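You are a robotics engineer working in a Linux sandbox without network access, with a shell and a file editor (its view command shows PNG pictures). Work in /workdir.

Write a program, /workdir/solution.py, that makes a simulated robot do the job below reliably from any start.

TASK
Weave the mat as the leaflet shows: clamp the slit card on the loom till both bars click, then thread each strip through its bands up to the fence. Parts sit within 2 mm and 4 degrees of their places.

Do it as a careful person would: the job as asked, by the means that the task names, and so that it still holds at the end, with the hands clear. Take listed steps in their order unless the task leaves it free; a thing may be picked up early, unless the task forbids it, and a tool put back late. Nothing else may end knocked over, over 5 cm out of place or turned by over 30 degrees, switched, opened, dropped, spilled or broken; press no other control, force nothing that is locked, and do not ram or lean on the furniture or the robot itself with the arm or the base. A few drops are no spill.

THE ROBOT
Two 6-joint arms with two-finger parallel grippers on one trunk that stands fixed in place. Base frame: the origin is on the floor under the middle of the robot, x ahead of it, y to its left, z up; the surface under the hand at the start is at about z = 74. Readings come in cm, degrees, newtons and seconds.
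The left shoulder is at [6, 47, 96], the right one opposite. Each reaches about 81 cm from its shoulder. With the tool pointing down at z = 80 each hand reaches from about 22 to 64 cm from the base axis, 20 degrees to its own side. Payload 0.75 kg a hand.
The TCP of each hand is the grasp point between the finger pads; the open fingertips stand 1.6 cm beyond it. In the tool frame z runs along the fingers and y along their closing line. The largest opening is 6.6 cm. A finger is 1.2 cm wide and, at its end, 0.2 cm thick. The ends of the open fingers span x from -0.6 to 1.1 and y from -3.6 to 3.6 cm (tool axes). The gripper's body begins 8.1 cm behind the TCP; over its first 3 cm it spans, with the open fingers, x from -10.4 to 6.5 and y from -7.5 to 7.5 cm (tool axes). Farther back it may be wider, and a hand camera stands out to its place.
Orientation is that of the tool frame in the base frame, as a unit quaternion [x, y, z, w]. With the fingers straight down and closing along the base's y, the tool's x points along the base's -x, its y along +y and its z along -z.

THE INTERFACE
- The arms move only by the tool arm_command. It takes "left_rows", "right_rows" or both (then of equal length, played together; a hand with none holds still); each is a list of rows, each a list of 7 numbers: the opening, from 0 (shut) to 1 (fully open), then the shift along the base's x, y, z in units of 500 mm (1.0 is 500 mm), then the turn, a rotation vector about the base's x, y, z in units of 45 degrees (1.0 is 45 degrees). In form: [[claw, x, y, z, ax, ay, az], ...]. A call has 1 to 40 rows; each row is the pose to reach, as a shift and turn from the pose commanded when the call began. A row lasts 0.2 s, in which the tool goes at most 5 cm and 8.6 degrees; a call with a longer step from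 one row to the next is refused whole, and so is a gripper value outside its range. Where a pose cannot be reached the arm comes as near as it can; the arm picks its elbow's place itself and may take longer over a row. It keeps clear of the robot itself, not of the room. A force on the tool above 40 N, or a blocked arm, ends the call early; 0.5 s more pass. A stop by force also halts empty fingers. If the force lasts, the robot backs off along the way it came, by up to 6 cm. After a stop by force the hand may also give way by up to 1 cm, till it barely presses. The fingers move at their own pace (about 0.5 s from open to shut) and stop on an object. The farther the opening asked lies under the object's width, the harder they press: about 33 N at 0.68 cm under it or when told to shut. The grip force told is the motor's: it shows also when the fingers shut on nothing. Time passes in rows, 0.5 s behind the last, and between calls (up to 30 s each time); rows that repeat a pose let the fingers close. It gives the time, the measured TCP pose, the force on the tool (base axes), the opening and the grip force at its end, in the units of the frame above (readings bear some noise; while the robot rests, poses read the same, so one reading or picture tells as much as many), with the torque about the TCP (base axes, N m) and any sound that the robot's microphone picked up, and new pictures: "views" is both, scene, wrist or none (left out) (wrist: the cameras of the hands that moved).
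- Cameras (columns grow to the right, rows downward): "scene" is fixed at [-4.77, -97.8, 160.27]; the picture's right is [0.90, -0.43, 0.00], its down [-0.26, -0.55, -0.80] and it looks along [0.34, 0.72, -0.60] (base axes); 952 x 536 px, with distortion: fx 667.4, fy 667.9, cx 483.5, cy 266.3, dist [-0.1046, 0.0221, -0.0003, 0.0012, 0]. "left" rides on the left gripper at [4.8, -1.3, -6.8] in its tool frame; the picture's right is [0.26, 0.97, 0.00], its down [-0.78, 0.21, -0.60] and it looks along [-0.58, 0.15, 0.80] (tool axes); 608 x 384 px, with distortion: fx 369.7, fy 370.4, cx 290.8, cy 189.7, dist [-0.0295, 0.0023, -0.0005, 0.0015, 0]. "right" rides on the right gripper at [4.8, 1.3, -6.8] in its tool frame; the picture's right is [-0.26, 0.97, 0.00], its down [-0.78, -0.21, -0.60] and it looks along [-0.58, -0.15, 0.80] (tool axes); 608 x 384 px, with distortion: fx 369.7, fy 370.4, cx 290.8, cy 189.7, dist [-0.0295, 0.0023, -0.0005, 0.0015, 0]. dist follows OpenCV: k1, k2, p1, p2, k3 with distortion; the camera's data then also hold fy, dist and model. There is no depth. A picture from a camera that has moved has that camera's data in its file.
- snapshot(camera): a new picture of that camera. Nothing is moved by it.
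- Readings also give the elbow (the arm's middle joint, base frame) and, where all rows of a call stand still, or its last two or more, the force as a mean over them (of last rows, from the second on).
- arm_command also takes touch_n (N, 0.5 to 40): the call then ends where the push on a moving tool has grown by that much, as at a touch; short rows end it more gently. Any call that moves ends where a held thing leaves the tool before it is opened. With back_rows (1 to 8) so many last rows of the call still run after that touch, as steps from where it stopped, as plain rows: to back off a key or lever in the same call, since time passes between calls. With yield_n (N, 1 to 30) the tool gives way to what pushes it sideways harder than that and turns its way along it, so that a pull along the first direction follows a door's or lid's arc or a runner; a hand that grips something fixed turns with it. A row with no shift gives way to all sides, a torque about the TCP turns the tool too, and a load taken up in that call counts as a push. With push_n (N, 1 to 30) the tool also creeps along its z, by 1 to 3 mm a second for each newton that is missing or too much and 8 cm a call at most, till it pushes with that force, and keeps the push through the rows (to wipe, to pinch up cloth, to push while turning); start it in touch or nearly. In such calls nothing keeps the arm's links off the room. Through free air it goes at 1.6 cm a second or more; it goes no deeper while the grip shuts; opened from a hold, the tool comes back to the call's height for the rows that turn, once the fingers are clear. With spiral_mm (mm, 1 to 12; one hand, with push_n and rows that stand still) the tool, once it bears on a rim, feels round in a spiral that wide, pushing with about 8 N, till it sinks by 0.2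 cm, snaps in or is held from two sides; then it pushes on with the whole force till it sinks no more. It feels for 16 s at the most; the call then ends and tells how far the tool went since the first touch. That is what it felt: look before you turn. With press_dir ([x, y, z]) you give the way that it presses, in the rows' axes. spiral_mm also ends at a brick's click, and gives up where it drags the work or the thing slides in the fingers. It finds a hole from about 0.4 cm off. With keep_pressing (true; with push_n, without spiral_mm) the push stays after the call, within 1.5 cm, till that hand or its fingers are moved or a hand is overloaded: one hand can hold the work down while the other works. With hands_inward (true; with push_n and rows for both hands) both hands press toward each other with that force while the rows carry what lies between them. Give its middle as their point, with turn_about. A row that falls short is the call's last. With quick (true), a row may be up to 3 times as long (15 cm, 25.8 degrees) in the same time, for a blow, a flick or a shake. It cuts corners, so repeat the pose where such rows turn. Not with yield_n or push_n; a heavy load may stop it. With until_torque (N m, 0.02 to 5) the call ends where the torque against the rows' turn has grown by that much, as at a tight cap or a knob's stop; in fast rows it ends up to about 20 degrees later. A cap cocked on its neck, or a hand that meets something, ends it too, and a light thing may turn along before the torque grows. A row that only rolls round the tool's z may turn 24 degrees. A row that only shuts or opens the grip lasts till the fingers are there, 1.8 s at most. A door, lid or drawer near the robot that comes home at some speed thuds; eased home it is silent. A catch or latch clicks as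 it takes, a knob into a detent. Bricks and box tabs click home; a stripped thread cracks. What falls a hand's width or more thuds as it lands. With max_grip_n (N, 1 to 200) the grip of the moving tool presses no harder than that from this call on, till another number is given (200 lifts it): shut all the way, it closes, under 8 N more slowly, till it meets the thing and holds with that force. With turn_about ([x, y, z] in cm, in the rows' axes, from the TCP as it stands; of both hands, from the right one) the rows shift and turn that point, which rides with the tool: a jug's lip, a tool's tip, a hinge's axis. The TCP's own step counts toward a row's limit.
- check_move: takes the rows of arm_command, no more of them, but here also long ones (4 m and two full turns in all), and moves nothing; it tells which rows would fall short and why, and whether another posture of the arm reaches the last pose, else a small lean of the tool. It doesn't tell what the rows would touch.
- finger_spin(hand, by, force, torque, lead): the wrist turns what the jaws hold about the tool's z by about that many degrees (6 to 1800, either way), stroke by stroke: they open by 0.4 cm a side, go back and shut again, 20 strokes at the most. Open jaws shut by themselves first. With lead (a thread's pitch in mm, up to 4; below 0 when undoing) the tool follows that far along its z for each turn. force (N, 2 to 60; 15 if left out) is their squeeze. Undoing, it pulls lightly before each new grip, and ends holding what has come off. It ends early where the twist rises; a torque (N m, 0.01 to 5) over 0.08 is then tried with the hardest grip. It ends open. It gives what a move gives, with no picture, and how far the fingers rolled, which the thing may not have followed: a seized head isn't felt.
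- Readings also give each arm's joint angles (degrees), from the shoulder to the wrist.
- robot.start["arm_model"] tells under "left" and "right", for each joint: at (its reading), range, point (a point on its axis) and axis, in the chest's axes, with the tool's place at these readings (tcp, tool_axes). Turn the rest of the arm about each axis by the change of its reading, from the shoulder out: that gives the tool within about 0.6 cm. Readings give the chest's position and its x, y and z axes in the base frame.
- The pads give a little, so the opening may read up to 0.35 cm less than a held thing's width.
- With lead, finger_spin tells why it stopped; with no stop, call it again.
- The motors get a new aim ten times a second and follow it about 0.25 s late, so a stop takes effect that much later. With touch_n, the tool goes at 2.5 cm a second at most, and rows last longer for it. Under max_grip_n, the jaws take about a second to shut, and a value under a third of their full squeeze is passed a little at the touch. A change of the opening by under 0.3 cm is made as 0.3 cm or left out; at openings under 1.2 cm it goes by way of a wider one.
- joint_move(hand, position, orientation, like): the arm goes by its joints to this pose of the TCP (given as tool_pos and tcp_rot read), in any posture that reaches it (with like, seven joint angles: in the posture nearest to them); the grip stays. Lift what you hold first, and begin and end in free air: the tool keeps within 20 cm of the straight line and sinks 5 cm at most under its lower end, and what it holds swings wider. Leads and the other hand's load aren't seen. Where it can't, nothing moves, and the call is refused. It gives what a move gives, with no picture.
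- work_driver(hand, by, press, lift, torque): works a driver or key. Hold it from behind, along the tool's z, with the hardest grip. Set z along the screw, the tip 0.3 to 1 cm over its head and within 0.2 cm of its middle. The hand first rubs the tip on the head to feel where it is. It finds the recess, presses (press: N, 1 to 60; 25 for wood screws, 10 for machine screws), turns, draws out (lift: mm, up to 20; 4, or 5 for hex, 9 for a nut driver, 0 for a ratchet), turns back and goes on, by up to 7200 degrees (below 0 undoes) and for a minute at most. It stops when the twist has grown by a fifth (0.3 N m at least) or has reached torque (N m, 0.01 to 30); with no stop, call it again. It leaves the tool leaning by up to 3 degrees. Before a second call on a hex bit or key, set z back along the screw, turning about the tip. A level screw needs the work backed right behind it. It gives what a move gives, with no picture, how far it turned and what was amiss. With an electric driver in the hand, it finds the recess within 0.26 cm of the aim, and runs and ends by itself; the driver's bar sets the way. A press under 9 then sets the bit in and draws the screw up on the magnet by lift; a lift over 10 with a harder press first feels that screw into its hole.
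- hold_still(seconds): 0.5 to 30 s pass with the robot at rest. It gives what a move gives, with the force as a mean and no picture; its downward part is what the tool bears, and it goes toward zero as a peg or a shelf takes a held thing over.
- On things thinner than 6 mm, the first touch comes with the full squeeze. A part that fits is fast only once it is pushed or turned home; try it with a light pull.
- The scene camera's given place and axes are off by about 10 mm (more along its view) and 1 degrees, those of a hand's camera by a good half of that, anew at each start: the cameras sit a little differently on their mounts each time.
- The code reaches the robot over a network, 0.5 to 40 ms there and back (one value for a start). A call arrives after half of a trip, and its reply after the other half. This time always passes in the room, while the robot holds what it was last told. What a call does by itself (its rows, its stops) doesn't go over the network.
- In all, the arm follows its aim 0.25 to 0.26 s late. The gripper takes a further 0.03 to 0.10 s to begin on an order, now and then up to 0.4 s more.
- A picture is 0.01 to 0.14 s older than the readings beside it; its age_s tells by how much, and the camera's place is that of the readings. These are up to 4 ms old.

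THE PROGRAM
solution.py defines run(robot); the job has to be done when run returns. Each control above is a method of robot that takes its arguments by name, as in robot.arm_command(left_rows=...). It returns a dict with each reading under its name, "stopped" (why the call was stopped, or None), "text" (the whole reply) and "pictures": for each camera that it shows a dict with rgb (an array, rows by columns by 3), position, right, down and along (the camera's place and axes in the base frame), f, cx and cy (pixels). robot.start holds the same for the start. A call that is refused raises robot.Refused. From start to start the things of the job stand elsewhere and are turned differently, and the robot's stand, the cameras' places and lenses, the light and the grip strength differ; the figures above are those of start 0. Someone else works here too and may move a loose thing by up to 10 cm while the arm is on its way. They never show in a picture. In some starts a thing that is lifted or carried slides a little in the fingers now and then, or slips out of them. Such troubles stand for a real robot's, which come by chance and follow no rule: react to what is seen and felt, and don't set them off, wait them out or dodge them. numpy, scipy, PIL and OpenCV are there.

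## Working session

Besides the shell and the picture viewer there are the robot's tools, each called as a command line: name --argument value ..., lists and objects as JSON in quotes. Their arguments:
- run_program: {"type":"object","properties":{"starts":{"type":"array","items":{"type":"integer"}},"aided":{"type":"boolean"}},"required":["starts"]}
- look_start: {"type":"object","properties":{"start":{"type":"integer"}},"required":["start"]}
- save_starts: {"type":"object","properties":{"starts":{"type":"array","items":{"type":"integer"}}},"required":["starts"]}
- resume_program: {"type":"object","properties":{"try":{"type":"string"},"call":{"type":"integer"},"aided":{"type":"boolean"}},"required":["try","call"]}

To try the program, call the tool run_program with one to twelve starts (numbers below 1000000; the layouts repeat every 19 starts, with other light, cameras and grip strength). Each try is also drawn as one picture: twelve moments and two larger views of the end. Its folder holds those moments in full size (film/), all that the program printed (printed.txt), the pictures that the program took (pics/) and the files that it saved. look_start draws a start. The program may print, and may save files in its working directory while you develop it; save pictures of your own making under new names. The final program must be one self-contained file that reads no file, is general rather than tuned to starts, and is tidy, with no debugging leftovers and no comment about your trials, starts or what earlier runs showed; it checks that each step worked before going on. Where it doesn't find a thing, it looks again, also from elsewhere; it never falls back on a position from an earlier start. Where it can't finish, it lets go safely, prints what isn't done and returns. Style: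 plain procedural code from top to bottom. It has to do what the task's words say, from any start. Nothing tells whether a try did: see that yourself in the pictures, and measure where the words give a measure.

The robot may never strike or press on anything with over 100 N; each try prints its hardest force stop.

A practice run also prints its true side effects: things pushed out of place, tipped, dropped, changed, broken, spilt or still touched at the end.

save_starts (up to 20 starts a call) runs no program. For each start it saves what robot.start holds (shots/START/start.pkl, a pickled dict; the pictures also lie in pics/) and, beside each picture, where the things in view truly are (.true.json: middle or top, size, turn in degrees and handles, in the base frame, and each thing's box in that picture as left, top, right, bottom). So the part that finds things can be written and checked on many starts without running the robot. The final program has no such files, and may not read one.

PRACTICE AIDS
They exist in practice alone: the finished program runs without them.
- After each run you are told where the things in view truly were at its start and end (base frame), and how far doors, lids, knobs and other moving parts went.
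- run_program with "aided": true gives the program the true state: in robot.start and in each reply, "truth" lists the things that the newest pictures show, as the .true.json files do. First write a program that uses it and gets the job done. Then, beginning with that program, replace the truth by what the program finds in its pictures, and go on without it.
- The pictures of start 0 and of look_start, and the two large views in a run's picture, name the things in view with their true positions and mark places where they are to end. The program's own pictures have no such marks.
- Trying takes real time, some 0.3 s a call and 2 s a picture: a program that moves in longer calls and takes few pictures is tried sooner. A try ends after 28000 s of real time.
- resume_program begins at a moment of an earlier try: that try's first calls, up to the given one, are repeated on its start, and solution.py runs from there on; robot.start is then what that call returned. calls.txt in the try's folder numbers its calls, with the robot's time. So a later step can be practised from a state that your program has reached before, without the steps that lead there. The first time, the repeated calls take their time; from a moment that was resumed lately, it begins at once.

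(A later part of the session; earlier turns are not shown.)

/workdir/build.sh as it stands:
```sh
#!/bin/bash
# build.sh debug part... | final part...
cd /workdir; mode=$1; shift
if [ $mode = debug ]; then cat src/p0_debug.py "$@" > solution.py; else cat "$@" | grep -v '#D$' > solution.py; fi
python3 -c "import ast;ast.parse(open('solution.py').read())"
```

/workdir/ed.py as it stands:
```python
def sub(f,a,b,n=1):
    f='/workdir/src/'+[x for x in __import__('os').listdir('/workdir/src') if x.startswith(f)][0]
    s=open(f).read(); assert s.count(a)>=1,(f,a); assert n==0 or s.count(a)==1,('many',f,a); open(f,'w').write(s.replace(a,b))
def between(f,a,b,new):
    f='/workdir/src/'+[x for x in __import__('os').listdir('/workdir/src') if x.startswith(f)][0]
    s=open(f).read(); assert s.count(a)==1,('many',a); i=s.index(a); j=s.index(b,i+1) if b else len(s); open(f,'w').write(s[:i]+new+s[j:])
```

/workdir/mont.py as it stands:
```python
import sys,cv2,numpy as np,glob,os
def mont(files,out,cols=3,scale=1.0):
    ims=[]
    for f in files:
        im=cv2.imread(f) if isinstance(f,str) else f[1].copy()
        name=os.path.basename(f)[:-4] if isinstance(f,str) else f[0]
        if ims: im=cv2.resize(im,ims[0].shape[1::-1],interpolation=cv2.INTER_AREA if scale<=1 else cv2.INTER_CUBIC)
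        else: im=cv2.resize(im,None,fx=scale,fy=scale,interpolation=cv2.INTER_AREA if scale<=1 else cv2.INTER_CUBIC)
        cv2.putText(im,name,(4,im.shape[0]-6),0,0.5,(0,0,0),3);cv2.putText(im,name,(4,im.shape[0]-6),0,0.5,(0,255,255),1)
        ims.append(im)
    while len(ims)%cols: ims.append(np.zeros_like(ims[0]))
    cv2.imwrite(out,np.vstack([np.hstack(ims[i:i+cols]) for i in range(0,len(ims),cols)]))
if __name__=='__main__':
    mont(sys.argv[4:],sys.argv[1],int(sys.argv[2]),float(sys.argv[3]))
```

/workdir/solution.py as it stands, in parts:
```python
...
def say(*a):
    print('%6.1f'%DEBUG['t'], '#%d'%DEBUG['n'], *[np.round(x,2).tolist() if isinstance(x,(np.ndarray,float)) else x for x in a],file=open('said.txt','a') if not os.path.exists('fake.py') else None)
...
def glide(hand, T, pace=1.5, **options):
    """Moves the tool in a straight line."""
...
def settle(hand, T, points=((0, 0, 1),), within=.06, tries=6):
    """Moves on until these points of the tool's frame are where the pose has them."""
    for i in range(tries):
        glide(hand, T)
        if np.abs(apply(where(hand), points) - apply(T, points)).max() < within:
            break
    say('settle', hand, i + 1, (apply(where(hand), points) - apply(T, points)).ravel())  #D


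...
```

```bash
cd /workdir; grep -n -B22 -A6 "TROUBLE the bar" runs/023_start268/said.txt | cut -c1-200; for s in 211 230 249 268 287 34; do echo == $s; grep -E "low: roll|on pegs|pick |stopover" runs/023_start$s/said.txt | grep -v card | cut -c8-130; done
```

```text
99- 414.6 #166 press 5 [-0.1, 0.02, -0.09] [-6.5, -4.9, 6.3]
100- 415.5 #167 TEXT heard: snap
101- 415.5 #167 press 10 [-0.09, 0.06, -0.18] [-3.2, -1.3, 8.3]
102- 422.0 #172 JOB bar 1 on the near pegs
103- 429.4 #174 found bar 1 [72.02, -21.68, 74.9, -0.02, -0.02, -176.2] 1.0 370.19
104- 429.4 #174 on pegs? bar 1 [24.14, -20.99, -2.96, -0.13, 0.04, -176.84]
105- 429.4 #174 pick bar 1 right 5.61 lean 25.0 [0.0, 2.0] roll [27.84, -14.7]
106- 441.1 #177 look right ('bar 1',) 
107- 446.1 #181 settle right 3 [-0.15, 0.04, -0.05]
108- 446.1 #182 look right ('bar 1',) 
109- 447.1 #183 settle right 1 [0.0, -0.0, 0.01]
110- 450.1 #186 settle right 3 [-0.02, 0.06, 0.03]
111- 453.6 #189 surprise bar 1 40.35 [-0.01, -0.21, -0.07] [1.43, 2.56, 1.96] 0.68
112- 453.6 #189 look right ('bar 1',) 
113- 453.6 #189 in hand [-0.01, -0.37, -0.85, -2.25, 3.23, 1.94] 1.48
114- 453.6 #189 low: roll 0.0 slack 3.91
115- 457.1 #191 look right ('bar 1',) 
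116- 468.3 #194 look left ('loom', 'bar 1') MISSED {'bar 1'}
117- 476.2 #197 look left ('loom', 'bar 1') MISSED {'bar 1'}
118- 486.9 #200 look left ('loom', 'bar 1') MISSED {'bar 1'}
119- 498.0 #203 look left ('loom', 'bar 1') 
120- 508.8 #206 look left ('loom', 'bar 1') MISSED {'bar 1'}
121: 508.8 #206 TROUBLE the bar 1 is not to be seen at the loom
122- 511.0 #207 make way left
123- 541.0 #220 look right ('loom',) 
124- 549.1 #222 found bar 1 [42.34, 11.76, 74.89, -0.02, -0.03, -51.65] 1.0 310.08
125- 549.1 #222 on pegs? bar 1 [-5.08, 12.75, -2.86, 0.05, 0.17, -52.49]
126- 549.1 #222 pick bar 1 left 0.45 lean 20.0 [-0.0, 0.0] roll [0.0, -0.0]
127- 554.1 #224 look left ('bar 1',) 
== 211
#54 low: roll 0.0 slack 3.25
#87 on pegs? bar 2 [6.96, 20.97, -2.82, 0.26, -0.08, -2.9]
#87 stopover 79.94 [41.24, 12.77, 74.84, -0.0, 0.36, 148.71]
#87 pick bar 2 left 2.67 lean 15.0 [0.0, 2.0] roll [-28.0, -0.0]
#110 pick bar 2 right 34.21 lean 35.0 [0.0, 5.5] roll [0.0, -0.0]
#122 low: roll 24.0 slack 0.9
#144 on pegs? bar 2 [0.03, 0.07, 0.72, 38.87, 0.98, -175.4]
#149 on pegs? bar 2 [0.03, -0.01, 0.16, 0.23, 0.09, 0.08]
#173 on pegs? bar 1 [24.17, -21.24, -2.96, 0.08, 0.2, -177.0]
#173 pick bar 1 right 5.53 lean 25.0 [0.0, 2.0] roll [27.84, -14.7]
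#187 low: roll 0.0 slack 6.79
#205 on pegs? bar 1 [0.04, 0.02, 0.33, -0.57, -1.49, 179.89]
#211 on pegs? bar 1 [0.05, -0.01, 0.12, 0.84, 0.95, 0.16]
== 230
#66 low: roll 0.0 slack 3.29
#98 on pegs? bar 2 [6.95, 20.92, -2.87, -0.05, -0.11, 176.98]
#98 stopover 79.53 [41.28, 14.82, 74.84, -0.01, 0.1, 147.09]
#98 pick bar 2 left 2.68 lean 15.0 [-0.0, -2.0] roll [28.0, 0.0]
#119 pick bar 2 right 34.26 lean 30.0 [-0.0, 5.5] roll [4.0, 0.0]
#135 low: roll 28.0 slack 1.41
#156 on pegs? bar 2 [0.03, -0.01, 0.73, 43.56, -0.03, -174.5]
#162 on pegs? bar 2 [0.08, -0.04, 0.14, 0.19, -0.49, 0.3]
#188 on pegs? bar 1 [24.12, -21.12, -2.92, 0.07, -0.04, -177.18]
#188 pick bar 1 right 5.15 lean 15.0 [0.0, 5.5] roll [28.0, -0.0]
#202 low: roll 0.0 slack 4.76
#223 on pegs? bar 1 [0.07, 0.07, 0.38, -0.06, -0.64, 179.89]
#229 on pegs? bar 1 [0.08, 0.02, 0.1, 0.82, -0.56, 0.63]
== 249
#58 low: roll 0.0 slack 3.16
#93 on pegs? bar 2 [6.9, 21.03, -2.91, 0.07, 0.04, -2.79]
#93 pick bar 2 left 28.96 lean 30.0 [-0.0, 5.5] roll [-28.0, 0.0]
#106 low: roll 24.0 slack 0.9
#132 on pegs? bar 2 [0.04, -0.02, 0.78, -0.41, -24.05, -0.02]
#137 on pegs? bar 2 [0.02, 0.06, 0.1, 0.71, 0.24, -0.09]
#160 on pegs? bar 1 [24.07, -21.04, -2.97, 0.05, 0.02, 3.1]
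#160 pick bar 1 right 5.51 lean 25.0 [-0.0, -2.0] roll [-27.84, -14.7]
#173 low: roll 0.0 slack 5.35
#195 on pegs? bar 1 [0.04, 0.02, 0.22, -0.01, -0.35, -0.03]
#201 on pegs? bar 1 [0.05, 0.01, 0.13, 0.95, 0.22, 0.38]
== 268
#77 low: roll 0.0 slack 4.48
#116 on pegs? bar 2 [6.92, 21.1, -2.91, 0.1, -0.05, 176.98]
#116 pick bar 2 left 29.12 lean 30.0 [0.0, -5.5] roll [28.0, 0.0]
#131 low: roll 24.0 slack 0.51
#150 on pegs? bar 2 [-0.0, -0.02, 0.85, -36.84, 0.58, 176.1]
#155 on pegs? bar 2 [0.04, -0.05, 0.29, -0.48, -1.06, 0.2]
#174 on pegs? bar 1 [24.14, -20.99, -2.96, -0.13, 0.04, -176.84]
#174 pick bar 1 right 5.61 lean 25.0 [0.0, 2.0] roll [27.84, -14.7]
#189 low: roll 0.0 slack 3.91
#222 on pegs? bar 1 [-5.08, 12.75, -2.86, 0.05, 0.17, -52.49]
#222 pick bar 1 left 0.45 lean 20.0 [-0.0, 0.0] roll [0.0, -0.0]
#232 low: roll 0.0 slack 2.94
#256 on pegs? bar 1 [0.04, -0.04, 0.16, -0.08, -0.48, -0.1]
#262 on pegs? bar 1 [0.03, -0.05, 0.07, -0.73, 1.29, 0.02]
== 287
#61 low: roll 0.0 slack 3.32
#96 on pegs? bar 2 [6.82, 21.0, -2.96, 0.04, 0.11, 177.07]
#96 stopover 83.7 [41.66, 13.76, 74.89, -0.0, -0.08, 135.48]
#96 pick bar 2 left 2.66 lean 15.0 [-0.0, -2.0] roll [28.0, 0.0]
#117 pick bar 2 right 34.2 lean 35.0 [-0.0, 5.5] roll [-0.0, 0.0]
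#130 low: roll 28.0 slack 1.7
#158 on pegs? bar 2 [0.0, 0.02, 0.88, -41.93, 0.2, 174.55]
#163 on pegs? bar 2 [0.06, -0.11, 0.07, -0.31, 0.11, 0.12]
#187 on pegs? bar 1 [24.15, -21.01, -2.91, 0.0, -0.07, -177.02]
#187 pick bar 1 right 5.37 lean 15.0 [0.0, 5.5] roll [28.0, -0.0]
#197 low: roll 0.0 slack 5.02
#218 on pegs? bar 1 [0.04, 0.08, 0.35, -0.73, 0.56, -179.91]
#224 on pegs? bar 1 [-0.04, 0.01, 0.2, -0.16, -1.0, -0.05]
== 34
#56 low: roll 0.0 slack 3.38
#86 on pegs? bar 1 [6.88, -21.04, -2.97, 0.11, 0.13, -176.96]
#86 pick bar 1 right 3.98 lean 40.0 [0.0, 0.0] roll [16.0, 0.0]
#100 low: roll 4.0 slack 1.26
#128 on pegs? bar 1 [0.02, -0.09, 0.48, 5.66, -1.1, -179.58]
#133 on pegs? bar 1 [-0.02, -0.15, 0.06, -0.27, -0.33, 0.16]
#152 on pegs? bar 2 [28.01, 26.84, -2.88, 0.14, -0.05, -67.21]
#152 pick bar 2 left 1.49 lean 25.0 [0.0, -2.0] roll [-16.0, -0.0]
#170 low: roll 0.0 slack 4.88
#190 on pegs? bar 2 [0.03, -0.03, 0.23, 0.03, -0.07, -179.95]
#196 on pegs? bar 2 [0.07, -0.03, 0.21, -0.08, -1.33, 0.21]
```

```bash
cd /workdir && export OPENBLAS_NUM_THREADS=1 && cat miss.py fits.py | head -60
```

```text
# miss.py "RUN RUN.." cols scale [first last]: draws the pictures that led to a TROUBLE right after a MISSED look
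import sys,re,pickle
from fits import drawn,mont
ims=[]
for run in sys.argv[1].split():
    lines=open(f'runs/{run}/said.txt').read().split('\n')
    ns=[int(re.search(r'#(\d+)',a).group(1)) for a,b in zip(lines,lines[1:]) if 'MISSED' in a and 'TROUBLE' in b]
    if not ns: continue
    P=[e for e in pickle.load(open(f'runs/{run}/log.pkl','rb')) if 'picture' in e]
    for i,e in enumerate(P):
        if e['n'] in ns: ims.append(('%s %d #%d'%(run,i,e['n']),drawn(e,float(sys.argv[3]))))
if len(sys.argv)>4: ims=ims[int(sys.argv[4]):int(sys.argv[5])]
print(len(ims)); mont(ims,'my/a.png',int(sys.argv[2]),1)
import pickle,sys,cv2,numpy as np
sys.path.insert(0,'dev')
from mont import mont
from vis import prepare as prep0
def drawn(e,sc=1.5,marks=True):
    v=prep0(e['picture']); im=cv2.resize(v['rgb'][:,:,::-1].clip(0,255).astype(np.uint8),None,fx=sc,fy=sc,interpolation=cv2.INTER_CUBIC)
    for k,f in enumerate(e['fits']):
        cv2.putText(im,'%s %.2f %d'%(f['name'],f['share'],f['length']),(3,14+14*k),0,.45,(0,255,0) if f['seen'] else (0,0,255),1,cv2.LINE_AA)
        if f.get('drawn') is None or not marks: continue
        for p,g in zip(*f['drawn']): cv2.circle(im,tuple(np.round(((p+.5)*sc-.5)*8).astype(int).tolist()),8,(255,0,255) if g else (255,255,0),-1,cv2.LINE_AA,3)
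    return im
if __name__=='__main__':
    L=[e for e in pickle.load(open(f'runs/{sys.argv[1]}/log.pkl','rb')) if 'picture' in e]
    if len(sys.argv)==2:
        for i,e in enumerate(L): print(i,'#%d'%e['n'],e['camera'],' '.join('%s:%.2f/%d%s'%(f['name'].replace(' ',''),f['share'],f['length'],'' if f['seen'] else '!') for f in e['fits']))
    else:
        ids=eval(sys.argv[2]); cols=int(sys.argv[3]); sc=float(sys.argv[4])
        mont([('%d #%d'%(i,L[i]['n']),drawn(L[i],sc,len(sys.argv)<6)) for i in ids],'my/a.png',cols,1)
```

```bash
cd /workdir && export OPENBLAS_NUM_THREADS=1 && ids=$(python3 fits.py 023_start268 | grep -E "#(189|191|194|197|200|203) " | cut -d' ' -f1 | paste -sd,) && python3 fits.py 023_start268 "[$ids]" 3 1
```

```text
(no output)
```

View /workdir/my/a.png

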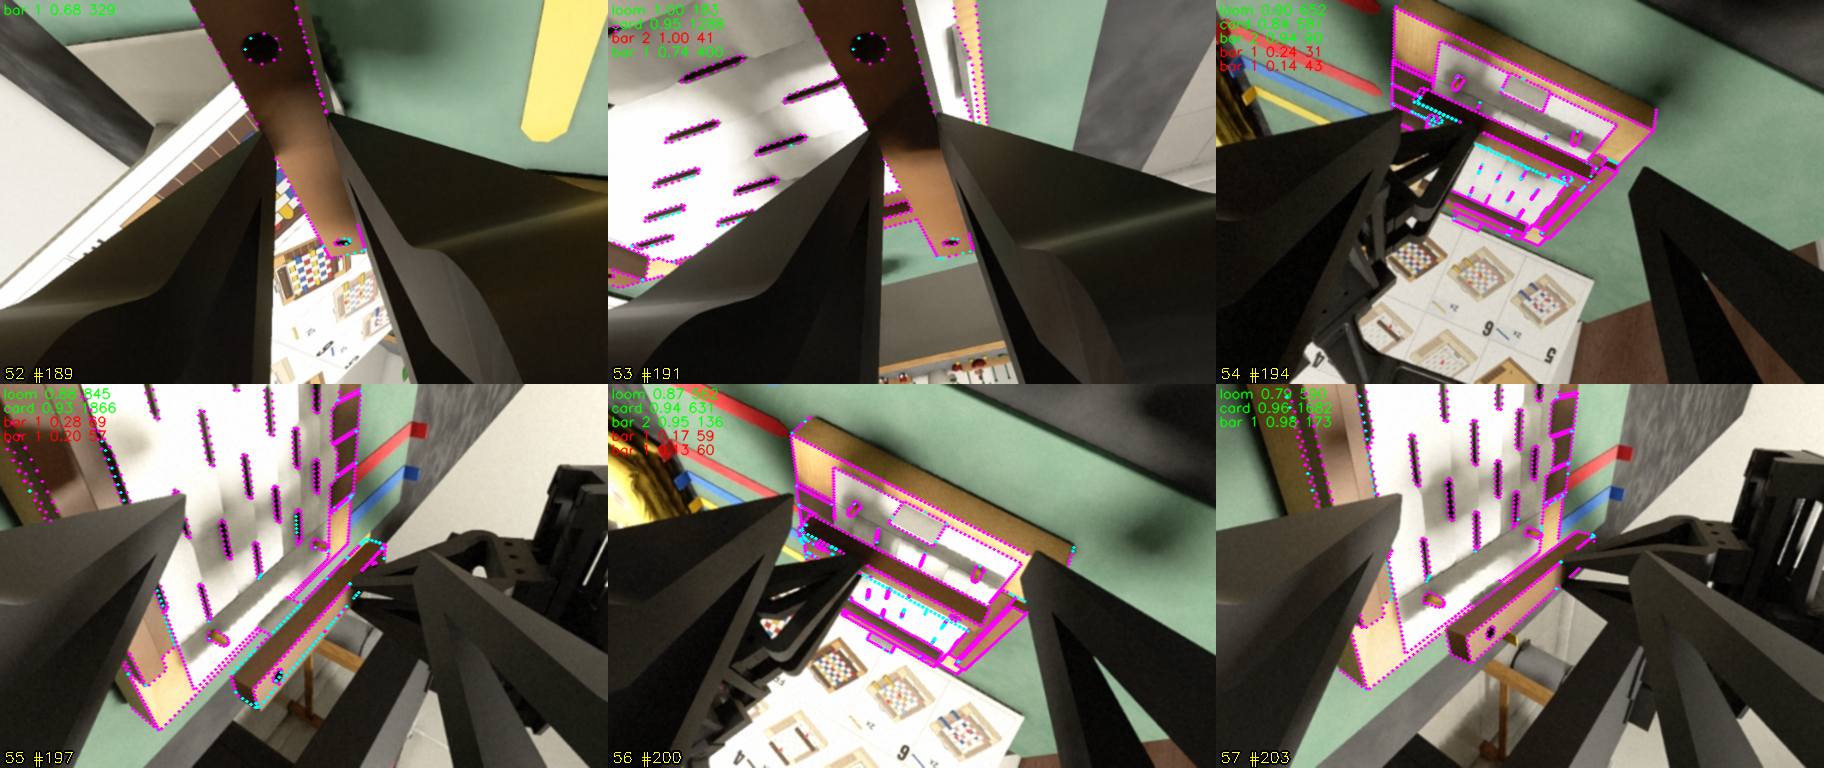

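```bash
cd /workdir && ./build.sh final src/p[1-9]*.py && python3 - <<'EOF'
import ast,re,collections
s=open('solution.py').read(); t=ast.parse(s)
loads=collections.Counter(n.id for n in ast.walk(t) if isinstance(n,ast.Name) and isinstance(n.ctx,ast.Load))
tops=[n.name for n in t.body if isinstance(n,ast.FunctionDef)]+[x.id for n in t.body if isinstance(n,ast.Assign) for tt in n.targets for x in ast.walk(tt) if isinstance(x,ast.Name)]
print('unused',[n for n in tops if not loads[n]])
for f in t.body:
    if isinstance(f,ast.FunctionDef):
        L={n.id for n in ast.walk(f) if isinstance(n,ast.Name) and isinstance(n.ctx,ast.Load)}
        S={n.id for n in ast.walk(f) if isinstance(n,ast.Name) and isinstance(n.ctx,ast.Store)}|{a.arg for a in f.args.args}
        if S-L-{'_'}: print(f.name,S-L-{'_'})
print('long',max(map(len,s.split('\n'))), re.findall(r'DEBUG|say\(|truth|pickle|open\(|#D',s))
EOF
md5sum solution.py
```

```text
unused ['run']
settle {'i'}
proposals {'score'}
press_bar {'goal'}
ways_along_lane {'name'}
long 136 []
f20a0774db1c8a89f849922428665ad0  solution.py
```

```bash
cd /workdir && python3 - <<'EOF'
from ed import *
sub('p5',"    for i in range(tries):\n        glide(hand, T)","    for _ in range(tries):\n        glide(hand, T)")
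sub('p5',"say('settle', hand, i + 1,","say('settle', hand, _ + 1,")
EOF
./build.sh final src/p[1-9]*.py && rm -rf dev/src_v11 && cp -r src dev/src_v11 && cp solution.py dev/final_v11.py && md5sum solution.py && python3 -c "import solution"
```

```text
527f567adb210471f99e8810d2f73b3a  solution.py
```

run_program --starts '[212,213,214,215,216,217,218,219,220,221,222,306]'

```text
start 212: the program ran to its end; ended at 1274 s after 613 calls; force stops 0; side effects: none; picture: runs/024_start212/film.png
truly, at the start (base frame, cm): slit card middle [40.5, 29.6, 75.9], turned -88.0 degrees; red card strip middle [41.4, -12.6, 75.9], turned -88.0 degrees; blue card strip middle [27.3, -21.4, 75.9], turned 73.0 degrees; yellow card strip middle [51.0, -12.6, 75.9], turned -92.0 degrees; red card strip middle [33.3, -20.0, 75.9], turned -90.0 degrees; blue card strip middle [46.2, -12.6, 75.9], turned -90.0 degrees; yellow card strip middle [36.6, -12.6, 75.9], turned -92.0 degrees; clamp bar middle [56.0, 29.6, 75.6], turned -93.0 degrees; clamp bar middle [56.0, -12.4, 75.6], turned -87.0 degrees; weaving loom middle [40.5, 8.1, 76.9], turned -90.0 degrees; yellow painting t-shirt middle [53.2, -32.5, 79.2], its own corners (two of the hem, then the upper outer ends) [[64.2, -30.0, 79.5], [63.9, -37.5, 78.9], [56.0, -39.2, 79.1], [56.2, -26.2, 79.2]], the middle of its top edge [64.3, -32.3, 79.1], 28% lying open; folded yellow t-shirt middle [54.0, -33.4, 77.1], turned -89.0 degrees; folded yellow t-shirt middle [55.0, -33.0, 75.0], turned -91.0 degrees; weaving board middle [51.5, 8.6, 74.4], turned -90.0 degrees
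truly, at the end (base frame, cm): slit card middle [40.5, 8.7, 78.7], turned -90.0 degrees; red card strip middle [41.7, 8.7, 78.8], turned -90.0 degrees; blue card strip middle [36.9, 8.7, 78.8], turned -90.0 degrees; yellow card strip middle [46.5, 8.7, 78.8], turned -90.0 degrees; red card strip middle [34.6, 8.7, 78.8], turned -90.0 degrees; blue card strip middle [44.1, 8.7, 78.8], turned -90.0 degrees; yellow card strip middle [39.4, 8.7, 78.8], turned -90.0 degrees; clamp bar middle [49.1, 8.6, 78.6], turned 90.0 degrees; clamp bar middle [31.9, 8.6, 78.6], turned -90.0 degrees; yellow painting t-shirt middle [53.2, -32.5, 79.2], its own corners (two of the hem, then the upper outer ends) [[64.2, -30.0, 79.5], [63.9, -37.5, 78.9], [56.0, -39.2, 79.1], [56.2, -26.2, 79.2]], the middle of its top edge [64.3, -32.3, 79.1], 28% lying open; folded yellow t-shirt middle [54.0, -33.4, 77.1], turned -89.0 degrees; white wavy ring middle [49.0, -51.8, 74.5], turned -38.0 degrees; folded yellow t-shirt middle [55.0, -33.0, 75.0], turned -91.0 degrees; weaving loom middle [40.5, 8.1, 76.9], turned -90.0 degrees; orange wavy ring middle [49.0, -64.3, 74.5], turned -97.0 degrees; white wavy ring middle [61.0, -51.7, 74.5], turned -83.0 degrees
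The mat is woven.

start 213: the program ran to its end; ended at 1263 s after 657 calls; force stops 0; side effects: none; picture: runs/024_start213/film.png
truly, at the start (base frame, cm): slit card middle [50.5, 14.6, 75.9], turned -88.0 degrees; red card strip middle [33.3, -36.0, 76.0], turned -94.0 degrees; blue card strip middle [37.0, -27.6, 75.9], turned -90.0 degrees; yellow card strip middle [61.0, -27.6, 75.9], turned -92.0 degrees; red card strip middle [41.8, -27.6, 75.9], turned -88.0 degrees; blue card strip middle [56.2, -27.6, 75.9], turned -90.0 degrees; yellow card strip middle [28.8, -34.7, 75.0], turned 89.0 degrees; clamp bar middle [66.0, 14.6, 75.6], turned -93.0 degrees; clamp bar middle [66.0, -27.4, 75.6], turned -87.0 degrees; weaving loom middle [50.5, -6.9, 76.9], turned -90.0 degrees; yellow painting t-shirt middle [63.2, -47.5, 79.2], its own corners (two of the hem, then the upper outer ends) [[74.2, -45.0, 79.5], [73.9, -52.5, 78.9], [66.0, -54.2, 79.1], [66.2, -41.2, 79.2]], the middle of its top edge [74.3, -47.3, 79.1], 28% lying open; folded yellow t-shirt middle [64.0, -48.4, 77.1], turned -89.0 degrees; folded yellow t-shirt middle [65.0, -48.0, 75.0], turned -91.0 degrees; weaving board middle [61.5, -6.4, 74.4], turned -90.0 degrees
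truly, at the end (base frame, cm): slit card middle [50.5, -6.3, 78.7], turned -90.0 degrees; red card strip middle [51.6, -6.3, 78.8], turned -90.0 degrees; blue card strip middle [46.8, -6.3, 78.8], turned -90.0 degrees; yellow card strip middle [49.3, -6.3, 78.8], turned -90.0 degrees; red card strip middle [44.5, -6.3, 78.8], turned -90.0 degrees; blue card strip middle [54.1, -6.3, 78.8], turned -90.0 degrees; yellow card strip middle [56.5, -6.3, 78.8], turned -90.0 degrees; clamp bar middle [41.9, -6.4, 78.6], turned -90.0 degrees; clamp bar middle [59.1, -6.4, 78.6], turned -90.0 degrees; yellow painting t-shirt middle [63.2, -47.5, 79.2], its own corners (two of the hem, then the upper outer ends) [[74.2, -45.0, 79.5], [73.9, -52.5, 78.9], [66.0, -54.2, 79.1], [66.2, -41.2, 79.2]], the middle of its top edge [74.3, -47.3, 79.1], 28% lying open; folded yellow t-shirt middle [64.0, -48.4, 77.1], turned -89.0 degrees; folded yellow t-shirt middle [65.0, -48.0, 75.0], turned -91.0 degrees; weaving loom middle [50.5, -6.9, 76.9], turned -90.0 degrees
Mishap: the left arm was stopped: stopped in row 8 (left hand): the held thing left the tool; the commanded pose is now the measured one
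The mat is woven.

start 214: the program ran to its end; ended at 1451 s after 707 calls; force stops 0; side effects: none; picture: runs/024_start214/film.png
truly, at the start (base frame, cm): slit card middle [51.5, 28.6, 75.9], turned 91.0 degrees; red card strip middle [51.4, -12.6, 75.9], turned -88.0 degrees; blue card strip middle [29.0, -20.6, 75.0], turned -87.0 degrees; yellow card strip middle [61.0, -12.6, 75.9], turned -92.0 degrees; red card strip middle [31.5, 2.3, 75.7], turned -105.0 degrees; blue card strip middle [39.2, -17.3, 75.9], turned 92.0 degrees; yellow card strip middle [46.6, -12.6, 75.9], turned -92.0 degrees; clamp bar middle [66.0, 29.6, 75.6], turned -93.0 degrees; clamp bar middle [66.0, -12.4, 75.6], turned -87.0 degrees; weaving loom middle [50.5, 8.1, 76.9], turned -90.0 degrees; orange wavy ring middle [59.0, -64.3, 74.5], turned -97.0 degrees; weaving board middle [61.5, 8.6, 74.4], turned -90.0 degrees; basket floor middle [65.5, -78.3, 76.0], turned -90.0 degrees; green wavy ring middle [59.0, -92.2, 74.5], turned -90.0 degrees; white wavy ring middle [59.0, -51.8, 74.5], turned -38.0 degrees
truly, at the end (base frame, cm): slit card middle [50.4, 8.7, 78.7], turned -90.0 degrees; red card strip middle [44.5, 8.7, 78.8], turned -90.0 degrees; blue card strip middle [54.0, 8.7, 78.8], turned -90.0 degrees; yellow card strip middle [56.5, 8.7, 78.8], turned -90.0 degrees; red card strip middle [51.7, 8.7, 78.8], turned -90.0 degrees; blue card strip middle [46.8, 8.7, 78.8], turned -90.0 degrees; yellow card strip middle [49.2, 8.7, 78.8], turned -90.0 degrees; clamp bar middle [59.1, 8.6, 78.6], turned -90.0 degrees; clamp bar middle [41.9, 8.6, 78.6], turned -90.0 degrees; yellow painting t-shirt middle [63.2, -32.5, 79.2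], its own corners (two of the hem, then the upper outer ends) [[74.2, -30.0, 79.5], [73.9, -37.5, 78.9], [66.0, -39.2, 79.1], [66.2, -26.2, 79.2]], the middle of its top edge [74.3, -32.3, 79.1], 28% lying open; white wavy ring middle [59.0, -51.8, 74.5], turned -38.0 degrees; folded yellow t-shirt middle [64.0, -33.4, 77.1], turned -89.0 degrees; folded yellow t-shirt middle [65.0, -33.0, 75.0], turned -91.0 degrees; weaving loom middle [50.5, 8.1, 76.9], turned -90.0 degrees
The mat is woven.

start 215: the program ran to its end; ended at 1198 s after 616 calls; force stops 0; side effects: none; picture: runs/024_start215/film.png
truly, at the start (base frame, cm): slit card middle [45.5, 14.6, 75.9], turned -88.0 degrees; red card strip middle [46.4, -27.6, 75.9], turned -88.0 degrees; blue card strip middle [25.3, -27.3, 75.0], turned -99.0 degrees; yellow card strip middle [56.0, -27.6, 75.9], turned -92.0 degrees; red card strip middle [32.8, -37.2, 75.8], turned -84.0 degrees; blue card strip middle [51.2, -27.6, 75.9], turned -90.0 degrees; yellow card strip middle [41.6, -27.6, 75.9], turned -92.0 degrees; clamp bar middle [61.0, 14.6, 75.6], turned -93.0 degrees; clamp bar middle [61.0, -27.4, 75.6], turned -87.0 degrees; weaving loom middle [45.5, -6.9, 76.9], turned -90.0 degrees; yellow painting t-shirt middle [58.2, -47.5, 79.2], its own corners (two of the hem, then the upper outer ends) [[69.2, -45.0, 79.5], [68.9, -52.5, 78.9], [61.0, -54.2, 79.1], [61.2, -41.2, 79.2]], the middle of its top edge [69.3, -47.3, 79.1], 28% lying open; folded yellow t-shirt middle [59.0, -48.4, 77.1], turned -89.0 degrees; weaving board middle [56.5, -6.4, 74.4], turned -90.0 degrees; folded yellow t-shirt middle [60.0, -48.0, 75.0], turned -91.0 degrees; white wavy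 ring middle [54.0, -66.8, 74.5], turned -38.0 degrees
truly, at the end (base frame, cm): slit card middle [45.5, -6.3, 78.7], turned -90.0 degrees; red card strip middle [39.6, -6.3, 78.8], turned -90.0 degrees; blue card strip middle [49.1, -6.3, 78.8], turned -90.0 degrees; yellow card strip middle [51.5, -6.3, 78.8], turned -90.0 degrees; red card strip middle [46.8, -6.3, 78.8], turned -90.0 degrees; blue card strip middle [42.0, -6.4, 78.8], turned -90.0 degrees; yellow card strip middle [44.3, -6.3, 78.8], turned -90.0 degrees; clamp bar middle [36.9, -6.4, 78.6], turned -90.0 degrees; clamp bar middle [54.1, -6.4, 78.6], turned -90.0 degrees; yellow painting t-shirt middle [58.2, -47.5, 79.2], its own corners (two of the hem, then the upper outer ends) [[69.2, -45.0, 79.5], [68.9, -52.5, 78.9], [61.0, -54.2, 79.1], [61.2, -41.2, 79.2]], the middle of its top edge [69.3, -47.3, 79.1], 28% lying open; folded yellow t-shirt middle [59.0, -48.4, 77.1], turned -89.0 degrees; folded yellow t-shirt middle [60.0, -48.0, 75.0], turned -91.0 degrees; weaving loom middle [45.5, -6.9, 76.9], turned -90.0 degrees; white wavy ring middle [54.0, -66.8, 74.5], turned -38.0 degrees
The mat is woven.

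start 216: the program ran to its end; ended at 1504 s after 679 calls; force stops 0; side effects: none; picture: runs/024_start216/film.png
truly, at the start (base frame, cm): slit card middle [45.5, 24.6, 75.9], turned -88.0 degrees; red card strip middle [46.4, -17.6, 75.9], turned -88.0 degrees; blue card strip middle [32.0, -17.6, 75.9], turned -90.0 degrees; yellow card strip middle [56.0, -17.6, 75.9], turned -92.0 degrees; red card strip middle [36.8, -17.6, 75.9], turned -88.0 degrees; blue card strip middle [28.3, -11.6, 75.9], turned -87.0 degrees; yellow card strip middle [41.6, -17.6, 75.9], turned -92.0 degrees; clamp bar middle [61.0, 24.6, 75.6], turned -93.0 degrees; clamp bar middle [61.0, -17.4, 75.6], turned -87.0 degrees; weaving loom middle [45.5, 3.1, 76.9], turned -90.0 degrees; weaving board middle [56.5, 3.6, 74.4], turned -90.0 degrees; yellow painting t-shirt middle [58.2, -37.5, 79.2], its own corners (two of the hem, then the upper outer ends) [[69.2, -35.0, 79.5], [68.9, -42.5, 78.9], [61.0, -44.2, 79.1], [61.2, -31.2, 79.2]], the middle of its top edge [69.3, -37.3, 79.1], 28% lying open; folded yellow t-shirt middle [59.0, -38.4, 77.1], turned -89.0 degrees; mat leaflet middle [74.9, 3.6, 88.2], turned -90.0 degrees; folded yellow t-shirt middle [60.0, -38.0, 75.0], turned -91.0 degrees
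truly, at the end (base frame, cm): slit card middle [45.6, 3.7, 78.7], turned -90.0 degrees; red card strip middle [46.8, 3.7, 78.8], turned -89.0 degrees; blue card strip middle [42.0, 3.7, 78.8], turned -90.0 degrees; yellow card strip middle [51.5, 3.7, 78.8], turned -90.0 degrees; red card strip middle [39.6, 3.7, 78.8], turned -89.0 degrees; blue card strip middle [49.2, 3.7, 78.8], turned -89.0 degrees; yellow card strip middle [44.4, 3.7, 78.8], turned -89.0 degrees; clamp bar middle [54.1, 3.6, 78.6], turned -90.0 degrees; clamp bar middle [36.9, 3.6, 78.6], turned -90.0 degrees; yellow painting t-shirt middle [58.2, -37.5, 79.2], its own corners (two of the hem, then the upper outer ends) [[69.2, -35.0, 79.5], [68.9, -42.5, 78.9], [61.0, -44.2, 79.1], [61.2, -31.2, 79.2]], the middle of its top edge [69.3, -37.3, 79.1], 28% lying open; folded yellow t-shirt middle [59.0, -38.4, 77.1], turned -89.0 degrees; folded yellow t-shirt middle [60.0, -38.0, 75.0], turned -91.0 degrees; white wavy ring middle [54.0, -56.8, 74.5], turned -38.0 degrees; weaving loom middle [45.5, 3.1, 76.9], turned -90.0 degrees
Mishap: the card has been moved
The mat is woven.

start 217: the program ran to its end; ended at 1249 s after 628 calls; force stops 0; side effects: none; picture: runs/024_start217/film.png
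truly, at the start (base frame, cm): slit card middle [50.5, 24.6, 75.9], turned -88.0 degrees; red card strip middle [51.4, -17.6, 75.9], turned -88.0 degrees; blue card strip middle [33.8, -26.1, 75.9], turned -114.0 degrees; yellow card strip middle [61.0, -17.6, 75.9], turned -92.0 degrees; red card strip middle [41.8, -17.6, 75.9], turned -88.0 degrees; blue card strip middle [56.2, -17.6, 75.9], turned -90.0 degrees; yellow card strip middle [46.6, -17.6, 75.9], turned -92.0 degrees; clamp bar middle [66.0, 24.6, 75.6], turned -93.0 degrees; clamp bar middle [66.0, -17.4, 75.6], turned -87.0 degrees; weaving loom middle [50.5, 3.1, 76.9], turned -90.0 degrees; yellow painting t-shirt middle [63.2, -37.5, 79.2], its own corners (two of the hem, then the upper outer ends) [[74.2, -35.0, 79.5], [73.9, -42.5, 78.9], [66.0, -44.2, 79.1], [66.2, -31.2, 79.2]], the middle of its top edge [74.3, -37.3, 79.1], 28% lying open; weaving board middle [61.5, 3.6, 74.4], turned -90.0 degrees; folded yellow t-shirt middle [64.0, -38.4, 77.1], turned -89.0 degrees
truly, at the end (base frame, cm): slit card middle [50.5, 3.7, 78.7], turned -90.0 degrees; red card strip middle [51.7, 3.7, 78.8], turned -90.0 degrees; blue card strip middle [54.1, 3.7, 78.8], turned -90.0 degrees; yellow card strip middle [56.4, 3.7, 78.8], turned -90.0 degrees; red card strip middle [44.5, 3.7, 78.8], turned -90.0 degrees; blue card strip middle [46.9, 3.7, 78.8], turned -90.0 degrees; yellow card strip middle [49.2, 3.7, 78.8], turned -90.0 degrees; clamp bar middle [59.1, 3.6, 78.6], turned -90.0 degrees; clamp bar middle [41.9, 3.6, 78.6], turned -90.0 degrees; yellow painting t-shirt middle [63.2, -37.5, 79.2], its own corners (two of the hem, then the upper outer ends) [[74.2, -35.0, 79.5],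 [73.9, -42.5, 78.9], [66.0, -44.2, 79.1], [66.2, -31.2, 79.2]], the middle of its top edge [74.3, -37.3, 79.1], 28% lying open; folded yellow t-shirt middle [64.0, -38.4, 77.1], turned -89.0 degrees; white wavy ring middle [59.0, -56.8, 74.5], turned -38.0 degrees; folded yellow t-shirt middle [65.0, -38.0, 75.0], turned -91.0 degrees
The mat is woven.

start 218: the program ran to its end; ended at 1261 s after 618 calls; force stops 0; side effects: none; picture: runs/024_start218/film.png
truly, at the start (base frame, cm): slit card middle [50.5, 24.6, 75.9], turned -88.0 degrees; red card strip middle [31.1, -13.8, 75.5], turned 97.0 degrees; blue card strip middle [37.0, -17.6, 75.9], turned -90.0 degrees; yellow card strip middle [61.0, -17.6, 75.9], turned -92.0 degrees; red card strip middle [39.9, -24.4, 75.9], turned -90.0 degrees; blue card strip middle [56.2, -17.6, 75.9], turned -90.0 degrees; yellow card strip middle [46.6, -17.6, 75.9], turned -92.0 degrees; clamp bar middle [66.0, 24.6, 75.6], turned -93.0 degrees; clamp bar middle [66.0, -17.4, 75.6], turned -87.0 degrees; weaving loom middle [50.5, 3.1, 76.9], turned -90.0 degrees; weaving board middle [61.5, 3.6, 74.4], turned -90.0 degrees
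truly, at the end (base frame, cm): slit card middle [50.4, 3.7, 78.7], turned -90.0 degrees; red card strip middle [51.7, 3.7, 78.8], turned -90.0 degrees; blue card strip middle [46.8, 3.7, 78.8], turned -90.0 degrees; yellow card strip middle [56.4, 3.7, 78.8], turned -90.0 degrees; red card strip middle [44.4, 3.7, 78.8], turned -90.0 degrees; blue card strip middle [54.0, 3.7, 78.8], turned -90.0 degrees; yellow card strip middle [49.2, 3.7, 78.8], turned -90.0 degrees; clamp bar middle [59.1, 3.6, 78.6], turned -90.0 degrees; yellow painting t-shirt middle [63.2, -37.5, 79.2], its own corners (two of the hem, then the upper outer ends) [[74.2, -35.0, 79.5], [73.9, -42.5, 78.9], [66.0, -44.2, 79.1], [66.2, -31.2, 79.2]], the middle of its top edge [74.3, -37.3, 79.1], 28% lying open; folded yellow t-shirt middle [64.0, -38.4, 77.1], turned -89.0 degrees; folded yellow t-shirt middle [65.0, -38.0, 75.0], turned -91.0 degrees; white wavy ring middle [59.0, -56.8, 74.5], turned -38.0 degrees
The mat is woven.

start 219: the program ran to its end; ended at 1303 s after 667 calls; force stops 0; side effects: none; picture: runs/024_start219/film.png
truly, at the start (base frame, cm): slit card middle [45.5, 14.6, 75.9], turned -88.0 degrees; red card strip middle [46.4, -27.6, 75.9], turned -88.0 degrees; blue card strip middle [32.0, -27.6, 75.9], turned -90.0 degrees; yellow card strip middle [56.0, -27.6, 75.9], turned -92.0 degrees; red card strip middle [36.8, -31.8, 75.9], turned -89.0 degrees; blue card strip middle [51.2, -27.6, 75.9], turned -90.0 degrees; yellow card strip middle [41.6, -27.6, 75.9], turned -92.0 degrees; clamp bar middle [61.0, 14.6, 75.6], turned -93.0 degrees; clamp bar middle [61.0, -27.4, 75.6], turned -87.0 degrees; weaving loom middle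 [45.5, -6.9, 76.9], turned -90.0 degrees; yellow painting t-shirt middle [58.2, -47.5, 79.2], its own corners (two of the hem, then the upper outer ends) [[69.2, -45.0, 79.5], [68.9, -52.5, 78.9], [61.0, -54.2, 79.1], [61.2, -41.2, 79.2]], the middle of its top edge [69.3, -47.3, 79.1], 28% lying open; weaving board middle [56.5, -6.4, 74.4], turned -90.0 degrees; folded yellow t-shirt middle [59.0, -48.4, 77.1], turned -89.0 degrees; folded yellow t-shirt middle [60.0, -48.0, 75.0], turned -91.0 degrees
truly, at the end (base frame, cm): slit card middle [45.5, -6.3, 78.7], turned -90.0 degrees; red card strip middle [46.8, -6.3, 78.8], turned -90.0 degrees; blue card strip middle [42.0, -6.3, 78.8], turned -90.0 degrees; yellow card strip middle [51.6, -6.3, 78.8], turned -90.0 degrees; red card strip middle [39.4, -6.3, 78.8], turned -90.0 degrees; blue card strip middle [49.1, -6.3, 78.8], turned -90.0 degrees; yellow card strip middle [44.4, -6.3, 78.8], turned -90.0 degrees; clamp bar middle [36.9, -6.4, 78.6], turned -90.0 degrees; clamp bar middle [54.1, -6.4, 78.6], turned -90.0 degrees; yellow painting t-shirt middle [58.2, -47.5, 79.2], its own corners (two of the hem, then the upper outer ends) [[69.2, -45.0, 79.5], [68.9, -52.5, 78.9], [61.0, -54.2, 79.1], [61.2, -41.2, 79.2]], the middle of its top edge [69.3, -47.3, 79.1], 28% lying open; folded yellow t-shirt middle [59.0, -48.4, 77.1], turned -89.0 degrees; folded yellow t-shirt middle [60.0, -48.0, 75.0], turned -91.0 degrees; weaving loom middle [45.5, -6.9, 76.9], turned -90.0 degrees; white wavy ring middle [54.0, -66.8, 74.5], turned -38.0 degrees
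Mishap: the blue 2 has been moved
The mat is woven.

start 220: the program ran to its end; ended at 1358 s after 649 calls; force stops 0; side effects: none; picture: runs/024_start220/film.png
truly, at the start (base frame, cm): slit card middle [50.5, 24.6, 75.9], turned -88.0 degrees; red card strip middle [51.4, -17.6, 75.9], turned -88.0 degrees; blue card strip middle [31.4, -25.1, 75.6], turned 78.0 degrees; yellow card strip middle [61.0, -17.6, 75.9], turned -92.0 degrees; red card strip middle [41.8, -17.6, 75.9], turned -88.0 degrees; blue card strip middle [56.2, -17.6, 75.9], turned -90.0 degrees; yellow card strip middle [33.4, -4.1, 75.9], turned -70.0 degrees; clamp bar middle [66.0, 24.6, 75.6], turned -93.0 degrees; clamp bar middle [66.0, -17.4, 75.6], turned -87.0 degrees; weaving loom middle [50.5, 3.1, 76.9], turned -90.0 degrees; yellow painting t-shirt middle [63.2, -37.5, 79.2], its own corners (two of the hem, then the upper outer ends) [[74.2, -35.0, 79.5], [73.9, -42.5, 78.9], [66.0, -44.2, 79.1], [66.3, -31.2, 79.2]], the middle of its top edge [74.3, -37.3, 79.1], 28% lying open
truly, at the end (base frame, cm): slit card middle [50.5, 3.7, 78.7], turned -90.0 degrees; red card strip middle [51.7, 3.7, 78.8], turned -90.0 degrees; blue card strip middle [54.1, 3.7, 78.8], turned -90.0 degrees; yellow card strip middle [49.3, 3.7, 78.8], turned -90.0 degrees; red card strip middle [44.5, 3.7, 78.8], turned -90.0 degrees; blue card strip middle [46.9, 3.7, 78.8], turned -90.0 degrees; yellow card strip middle [56.5, 3.7, 78.8], turned -90.0 degrees; clamp bar middle [59.1, 3.6, 78.6], turned -90.0 degrees; clamp bar middle [41.9, 3.6, 78.6], turned -90.0 degrees; yellow painting t-shirt middle [63.2, -37.5, 79.2], its own corners (two of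 the hem, then the upper outer ends) [[74.2, -35.0, 79.5], [73.9, -42.5, 78.9], [66.0, -44.2, 79.1], [66.3, -31.2, 79.2]], the middle of its top edge [74.3, -37.3, 79.1], 28% lying open; folded yellow t-shirt middle [64.0, -38.4, 77.1], turned -89.0 degrees; folded yellow t-shirt middle [65.0, -38.0, 75.0], turned -91.0 degrees; white wavy ring middle [59.0, -56.7, 74.5], turned -38.0 degrees
Mishap: the card has been moved
The mat is woven.

start 221: the program ran to its end; ended at 1334 s after 664 calls; force stops 0; side effects: none; picture: runs/024_start221/film.png
truly, at the start (base frame, cm): slit card middle [45.5, 19.6, 75.9], turned -88.0 degrees; red card strip middle [46.4, -22.6, 75.9], turned -88.0 degrees; blue card strip middle [29.8, -28.6, 75.9], turned -85.0 degrees; yellow card strip middle [56.0, -22.6, 75.9], turned -92.0 degrees; red card strip middle [35.3, -28.0, 75.9], turned 87.0 degrees; blue card strip middle [51.2, -22.6, 75.9], turned -90.0 degrees; yellow card strip middle [41.6, -22.6, 75.9], turned -92.0 degrees; clamp bar middle [61.0, 19.6, 75.6], turned -93.0 degrees; clamp bar middle [61.0, -22.4, 75.6], turned -87.0 degrees; weaving loom middle [45.5, -1.9, 76.9], turned -90.0 degrees; yellow painting t-shirt middle [58.2, -42.5, 79.2], its own corners (two of the hem, then the upper outer ends) [[69.2, -40.0, 79.5], [68.9, -47.5, 78.9], [61.0, -49.2, 79.1], [61.2, -36.2, 79.2]], the middle of its top edge [69.3, -42.3, 79.1], 28% lying open; weaving board middle [56.5, -1.4, 74.4], turned -90.0 degrees; folded yellow t-shirt middle [59.0, -43.4, 77.1], turned -89.0 degrees; folded yellow t-shirt middle [60.0, -43.0, 75.0], turned -91.0 degrees
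truly, at the end (base frame, cm): slit card middle [45.5, -1.3, 78.7], turned -90.0 degrees; red card strip middle [39.5, -1.3, 78.8], turned -90.0 degrees; blue card strip middle [49.1, -1.3, 78.8], turned -90.0 degrees; yellow card strip middle [51.5, -1.3, 78.8], turned -90.0 degrees; red card strip middle [46.7, -1.3, 78.8], turned -90.0 degrees; blue card strip middle [41.9, -1.3, 78.8], turned -90.0 degrees; yellow card strip middle [44.3, -1.3, 78.8], turned -90.0 degrees; clamp bar middle [54.1, -1.4, 78.6], turned -90.0 degrees; clamp bar middle [36.9, -1.4, 78.6], turned 90.0 degrees; yellow painting t-shirt middle [58.2, -42.5, 79.2], its own corners (two of the hem, then the upper outer ends) [[69.2, -40.0, 79.5], [68.9, -47.5, 78.9], [61.0, -49.2, 79.1], [61.2, -36.2, 79.2]], the middle of its top edge [69.3, -42.3, 79.1], 28% lying open; folded yellow t-shirt middle [59.0, -43.4, 77.1], turned -89.0 degrees; folded yellow t-shirt middle [60.0, -43.0, 75.0], turned -91.0 degrees; white wavy ring middle [54.0, -61.8, 74.5], turned -38.0 degrees; weaving loom middle [45.5, -1.9, 76.9], turned -90.0 degrees
The mat is woven.

start 222: the program ran to its end; ended at 1267 s after 644 calls; force stops 0; side effects: none; picture: runs/024_start222/film.png
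truly, at the start (base frame, cm): slit card middle [50.5, 24.6, 75.9], turned -88.0 degrees; red card strip middle [51.4, -17.6, 75.9], turned -88.0 degrees; blue card strip middle [38.4, -17.4, 75.9], turned 83.0 degrees; yellow card strip middle [61.0, -17.6, 75.9], turned -92.0 degrees; red card strip middle [30.0, -25.5, 75.0], turned 90.0 degrees; blue card strip middle [56.2, -17.6, 75.9], turned -90.0 degrees; yellow card strip middle [46.6, -17.6, 75.9], turned -92.0 degrees; clamp bar middle [66.0, 24.6, 75.6], turned -93.0 degrees; clamp bar middle [66.0, -17.4, 75.6], turned -87.0 degrees; weaving loom middle [50.5, 3.1, 76.9], turned -90.0 degrees; weaving board middle [61.5, 3.6, 74.4], turned -90.0 degrees
truly, at the end (base frame, cm): slit card middle [50.5, 3.7, 78.7], turned -90.0 degrees; red card strip middle [44.5, 3.6, 78.8], turned -90.0 degrees; blue card strip middle [54.1, 3.7, 78.8], turned -90.0 degrees; yellow card strip middle [56.6, 3.7, 78.8], turned -90.0 degrees; red card strip middle [51.7, 3.6, 78.8], turned -90.0 degrees; blue card strip middle [46.9, 3.7, 78.8], turned -90.0 degrees; yellow card strip middle [49.3, 3.7, 78.8], turned -90.0 degrees; clamp bar middle [59.1, 3.6, 78.6], turned -90.0 degrees; yellow painting t-shirt middle [63.2, -37.5, 79.2], its own corners (two of the hem, then the upper outer ends) [[74.2, -35.0, 79.5], [73.9, -42.5, 78.9], [66.0, -44.2, 79.1], [66.2, -31.2, 79.2]], the middle of its top edge [74.3, -37.3, 79.1], 28% lying open; folded yellow t-shirt middle [64.0, -38.4, 77.1], turned -89.0 degrees; folded yellow t-shirt middle [65.0, -38.0, 75.0], turned -91.0 degrees; white wavy ring middle [59.0, -56.8, 74.5], turned -38.0 degrees
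The mat is woven.

start 306: the program ran to its end; ended at 1229 s after 670 calls; force stops 0; side effects: none; picture: runs/024_start306/film.png
truly, at the start (base frame, cm): slit card middle [55.5, 19.6, 75.9], turned -88.0 degrees; red card strip middle [56.4, -22.6, 75.9], turned -88.0 degrees; blue card strip middle [42.0, -22.6, 75.9], turned -90.0 degrees; yellow card strip middle [66.0, -22.6, 75.9], turned -92.0 degrees; red card strip middle [46.8, -22.6, 75.9], turned -88.0 degrees; blue card strip middle [61.2, -22.6, 75.9], turned -90.0 degrees; yellow card strip middle [34.7, -16.7, 75.0], turned 100.0 degrees; clamp bar middle [71.0, 19.6, 75.6], turned -93.0 degrees; clamp bar middle [71.0, -22.4, 75.6], turned -87.0 degrees; weaving loom middle [55.5, -1.9, 76.9], turned -90.0 degrees; weaving board middle [66.5, -1.4, 74.4], turned -90.0 degrees; yellow painting t-shirt middle [68.2, -42.5, 79.2], its own corners (two of the hem, then the upper outer ends) [[79.2, -40.0, 79.5], [78.9, -47.5, 78.9], [71.0, -49.2, 79.1], [71.2, -36.2, 79.2]], the middle of its top edge [79.3, -42.3, 79.1], 28% lying open; folded yellow t-shirt middle [69.0, -43.4, 77.1], turned -89.0 degrees
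truly, at the end (base frame, cm): slit card middle [55.4, -1.3, 78.7], turned -90.0 degrees; red card strip middle [56.6, -1.3, 78.8], turned -90.0 degrees; blue card strip middle [51.8, -1.3, 78.8], turned -90.0 degrees; yellow card strip middle [61.5, -1.3, 78.8], turned -90.0 degrees; red card strip middle [49.4, -1.3, 78.8], turned -89.0 degrees; blue card strip middle [59.1, -1.3, 78.8], turned -90.0 degrees; yellow card strip middle [54.2, -1.3, 78.8], turned -90.0 degrees; clamp bar middle [64.1, -1.3, 78.6], turned -90.0 degrees; clamp bar middle [46.9, -1.4, 78.6], turned -90.0 degrees; yellow painting t-shirt middle [68.2, -42.5, 79.2], its own corners (two of the hem, then the upper outer ends) [[79.2, -40.0, 79.5], [78.9, -47.5, 78.9], [71.0, -49.2, 79.1], [71.2, -36.2, 79.2]], the middle of its top edge [79.3, -42.3, 79.1], 28% lying open
The mat is woven.
```

```bash
cd /workdir; md5sum solution.py; ls runs/024_start218 runs/024_start218/film; head -c 900 runs/024_start218/calls.txt; echo; grep -c -i snap runs/024_*/calls.txt
```

```text
527f567adb210471f99e8810d2f73b3a  solution.py
runs/024_start218:
calls.txt
film
film.png
pics
printed.txt
solution.py

runs/024_start218/film:
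00_0s.png
01_33s.png
02_102s.png
03_193s.png
04_244s.png
05_311s.png
06_420s.png
07_527s.png
08_655s.png
09_816s.png
10_1067s.png
11_1261s.png
1 0.8 s joint_move
2 1.7 s joint_move
3 1.7 s snapshot
4 10.7 s arm_command
5 10.8 s snapshot
6 17.2 s arm_command
7 17.3 s snapshot
8 23.3 s arm_command
9 23.4 s snapshot
10 28.0 s arm_command
11 28.1 s snapshot
12 32.6 s arm_command
13 32.6 s snapshot
14 35.7 s arm_command
15 35.7 s snapshot
16 43.1 s arm_command
17 44.9 s arm_command
18 44.9 s snapshot
19 51.8 s arm_command
20 55.4 s arm_command
21 55.4 s snapshot
22 60.6 s arm_command
23 60.7 s snapshot
24 65.3 s arm_command
25 65.4 s snapshot
26 68.2 s arm_command
27 68.3 s snapshot
28 102.2 s arm_command
29 102.3 s snapshot
30 136.6 s arm_command
31 136.7 s snapshot
32 170.8 s arm_command
33 170.9 s snapshot
34 180.2 s arm_command
35 180.3 s snapshot
36 184.6 s arm_command
37 184.7 s snapshot
38 192.6 s arm_command
39 192.7 s snapshot
40 194.2 s arm_command
41 196.0 s arm_command
42 196.0 s snapshot
43 197.0 s arm_command
44 198.1 
runs/024_start212/calls.txt:131
runs/024_start213/calls.txt:143
runs/024_start214/calls.txt:144
runs/024_start215/calls.txt:134
runs/024_start216/calls.txt:144
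runs/024_start217/calls.txt:134
runs/024_start218/calls.txt:135
runs/024_start219/calls.txt:142
runs/024_start220/calls.txt:139
runs/024_start221/calls.txt:139
runs/024_start222/calls.txt:135
runs/024_start306/calls.txt:139
```

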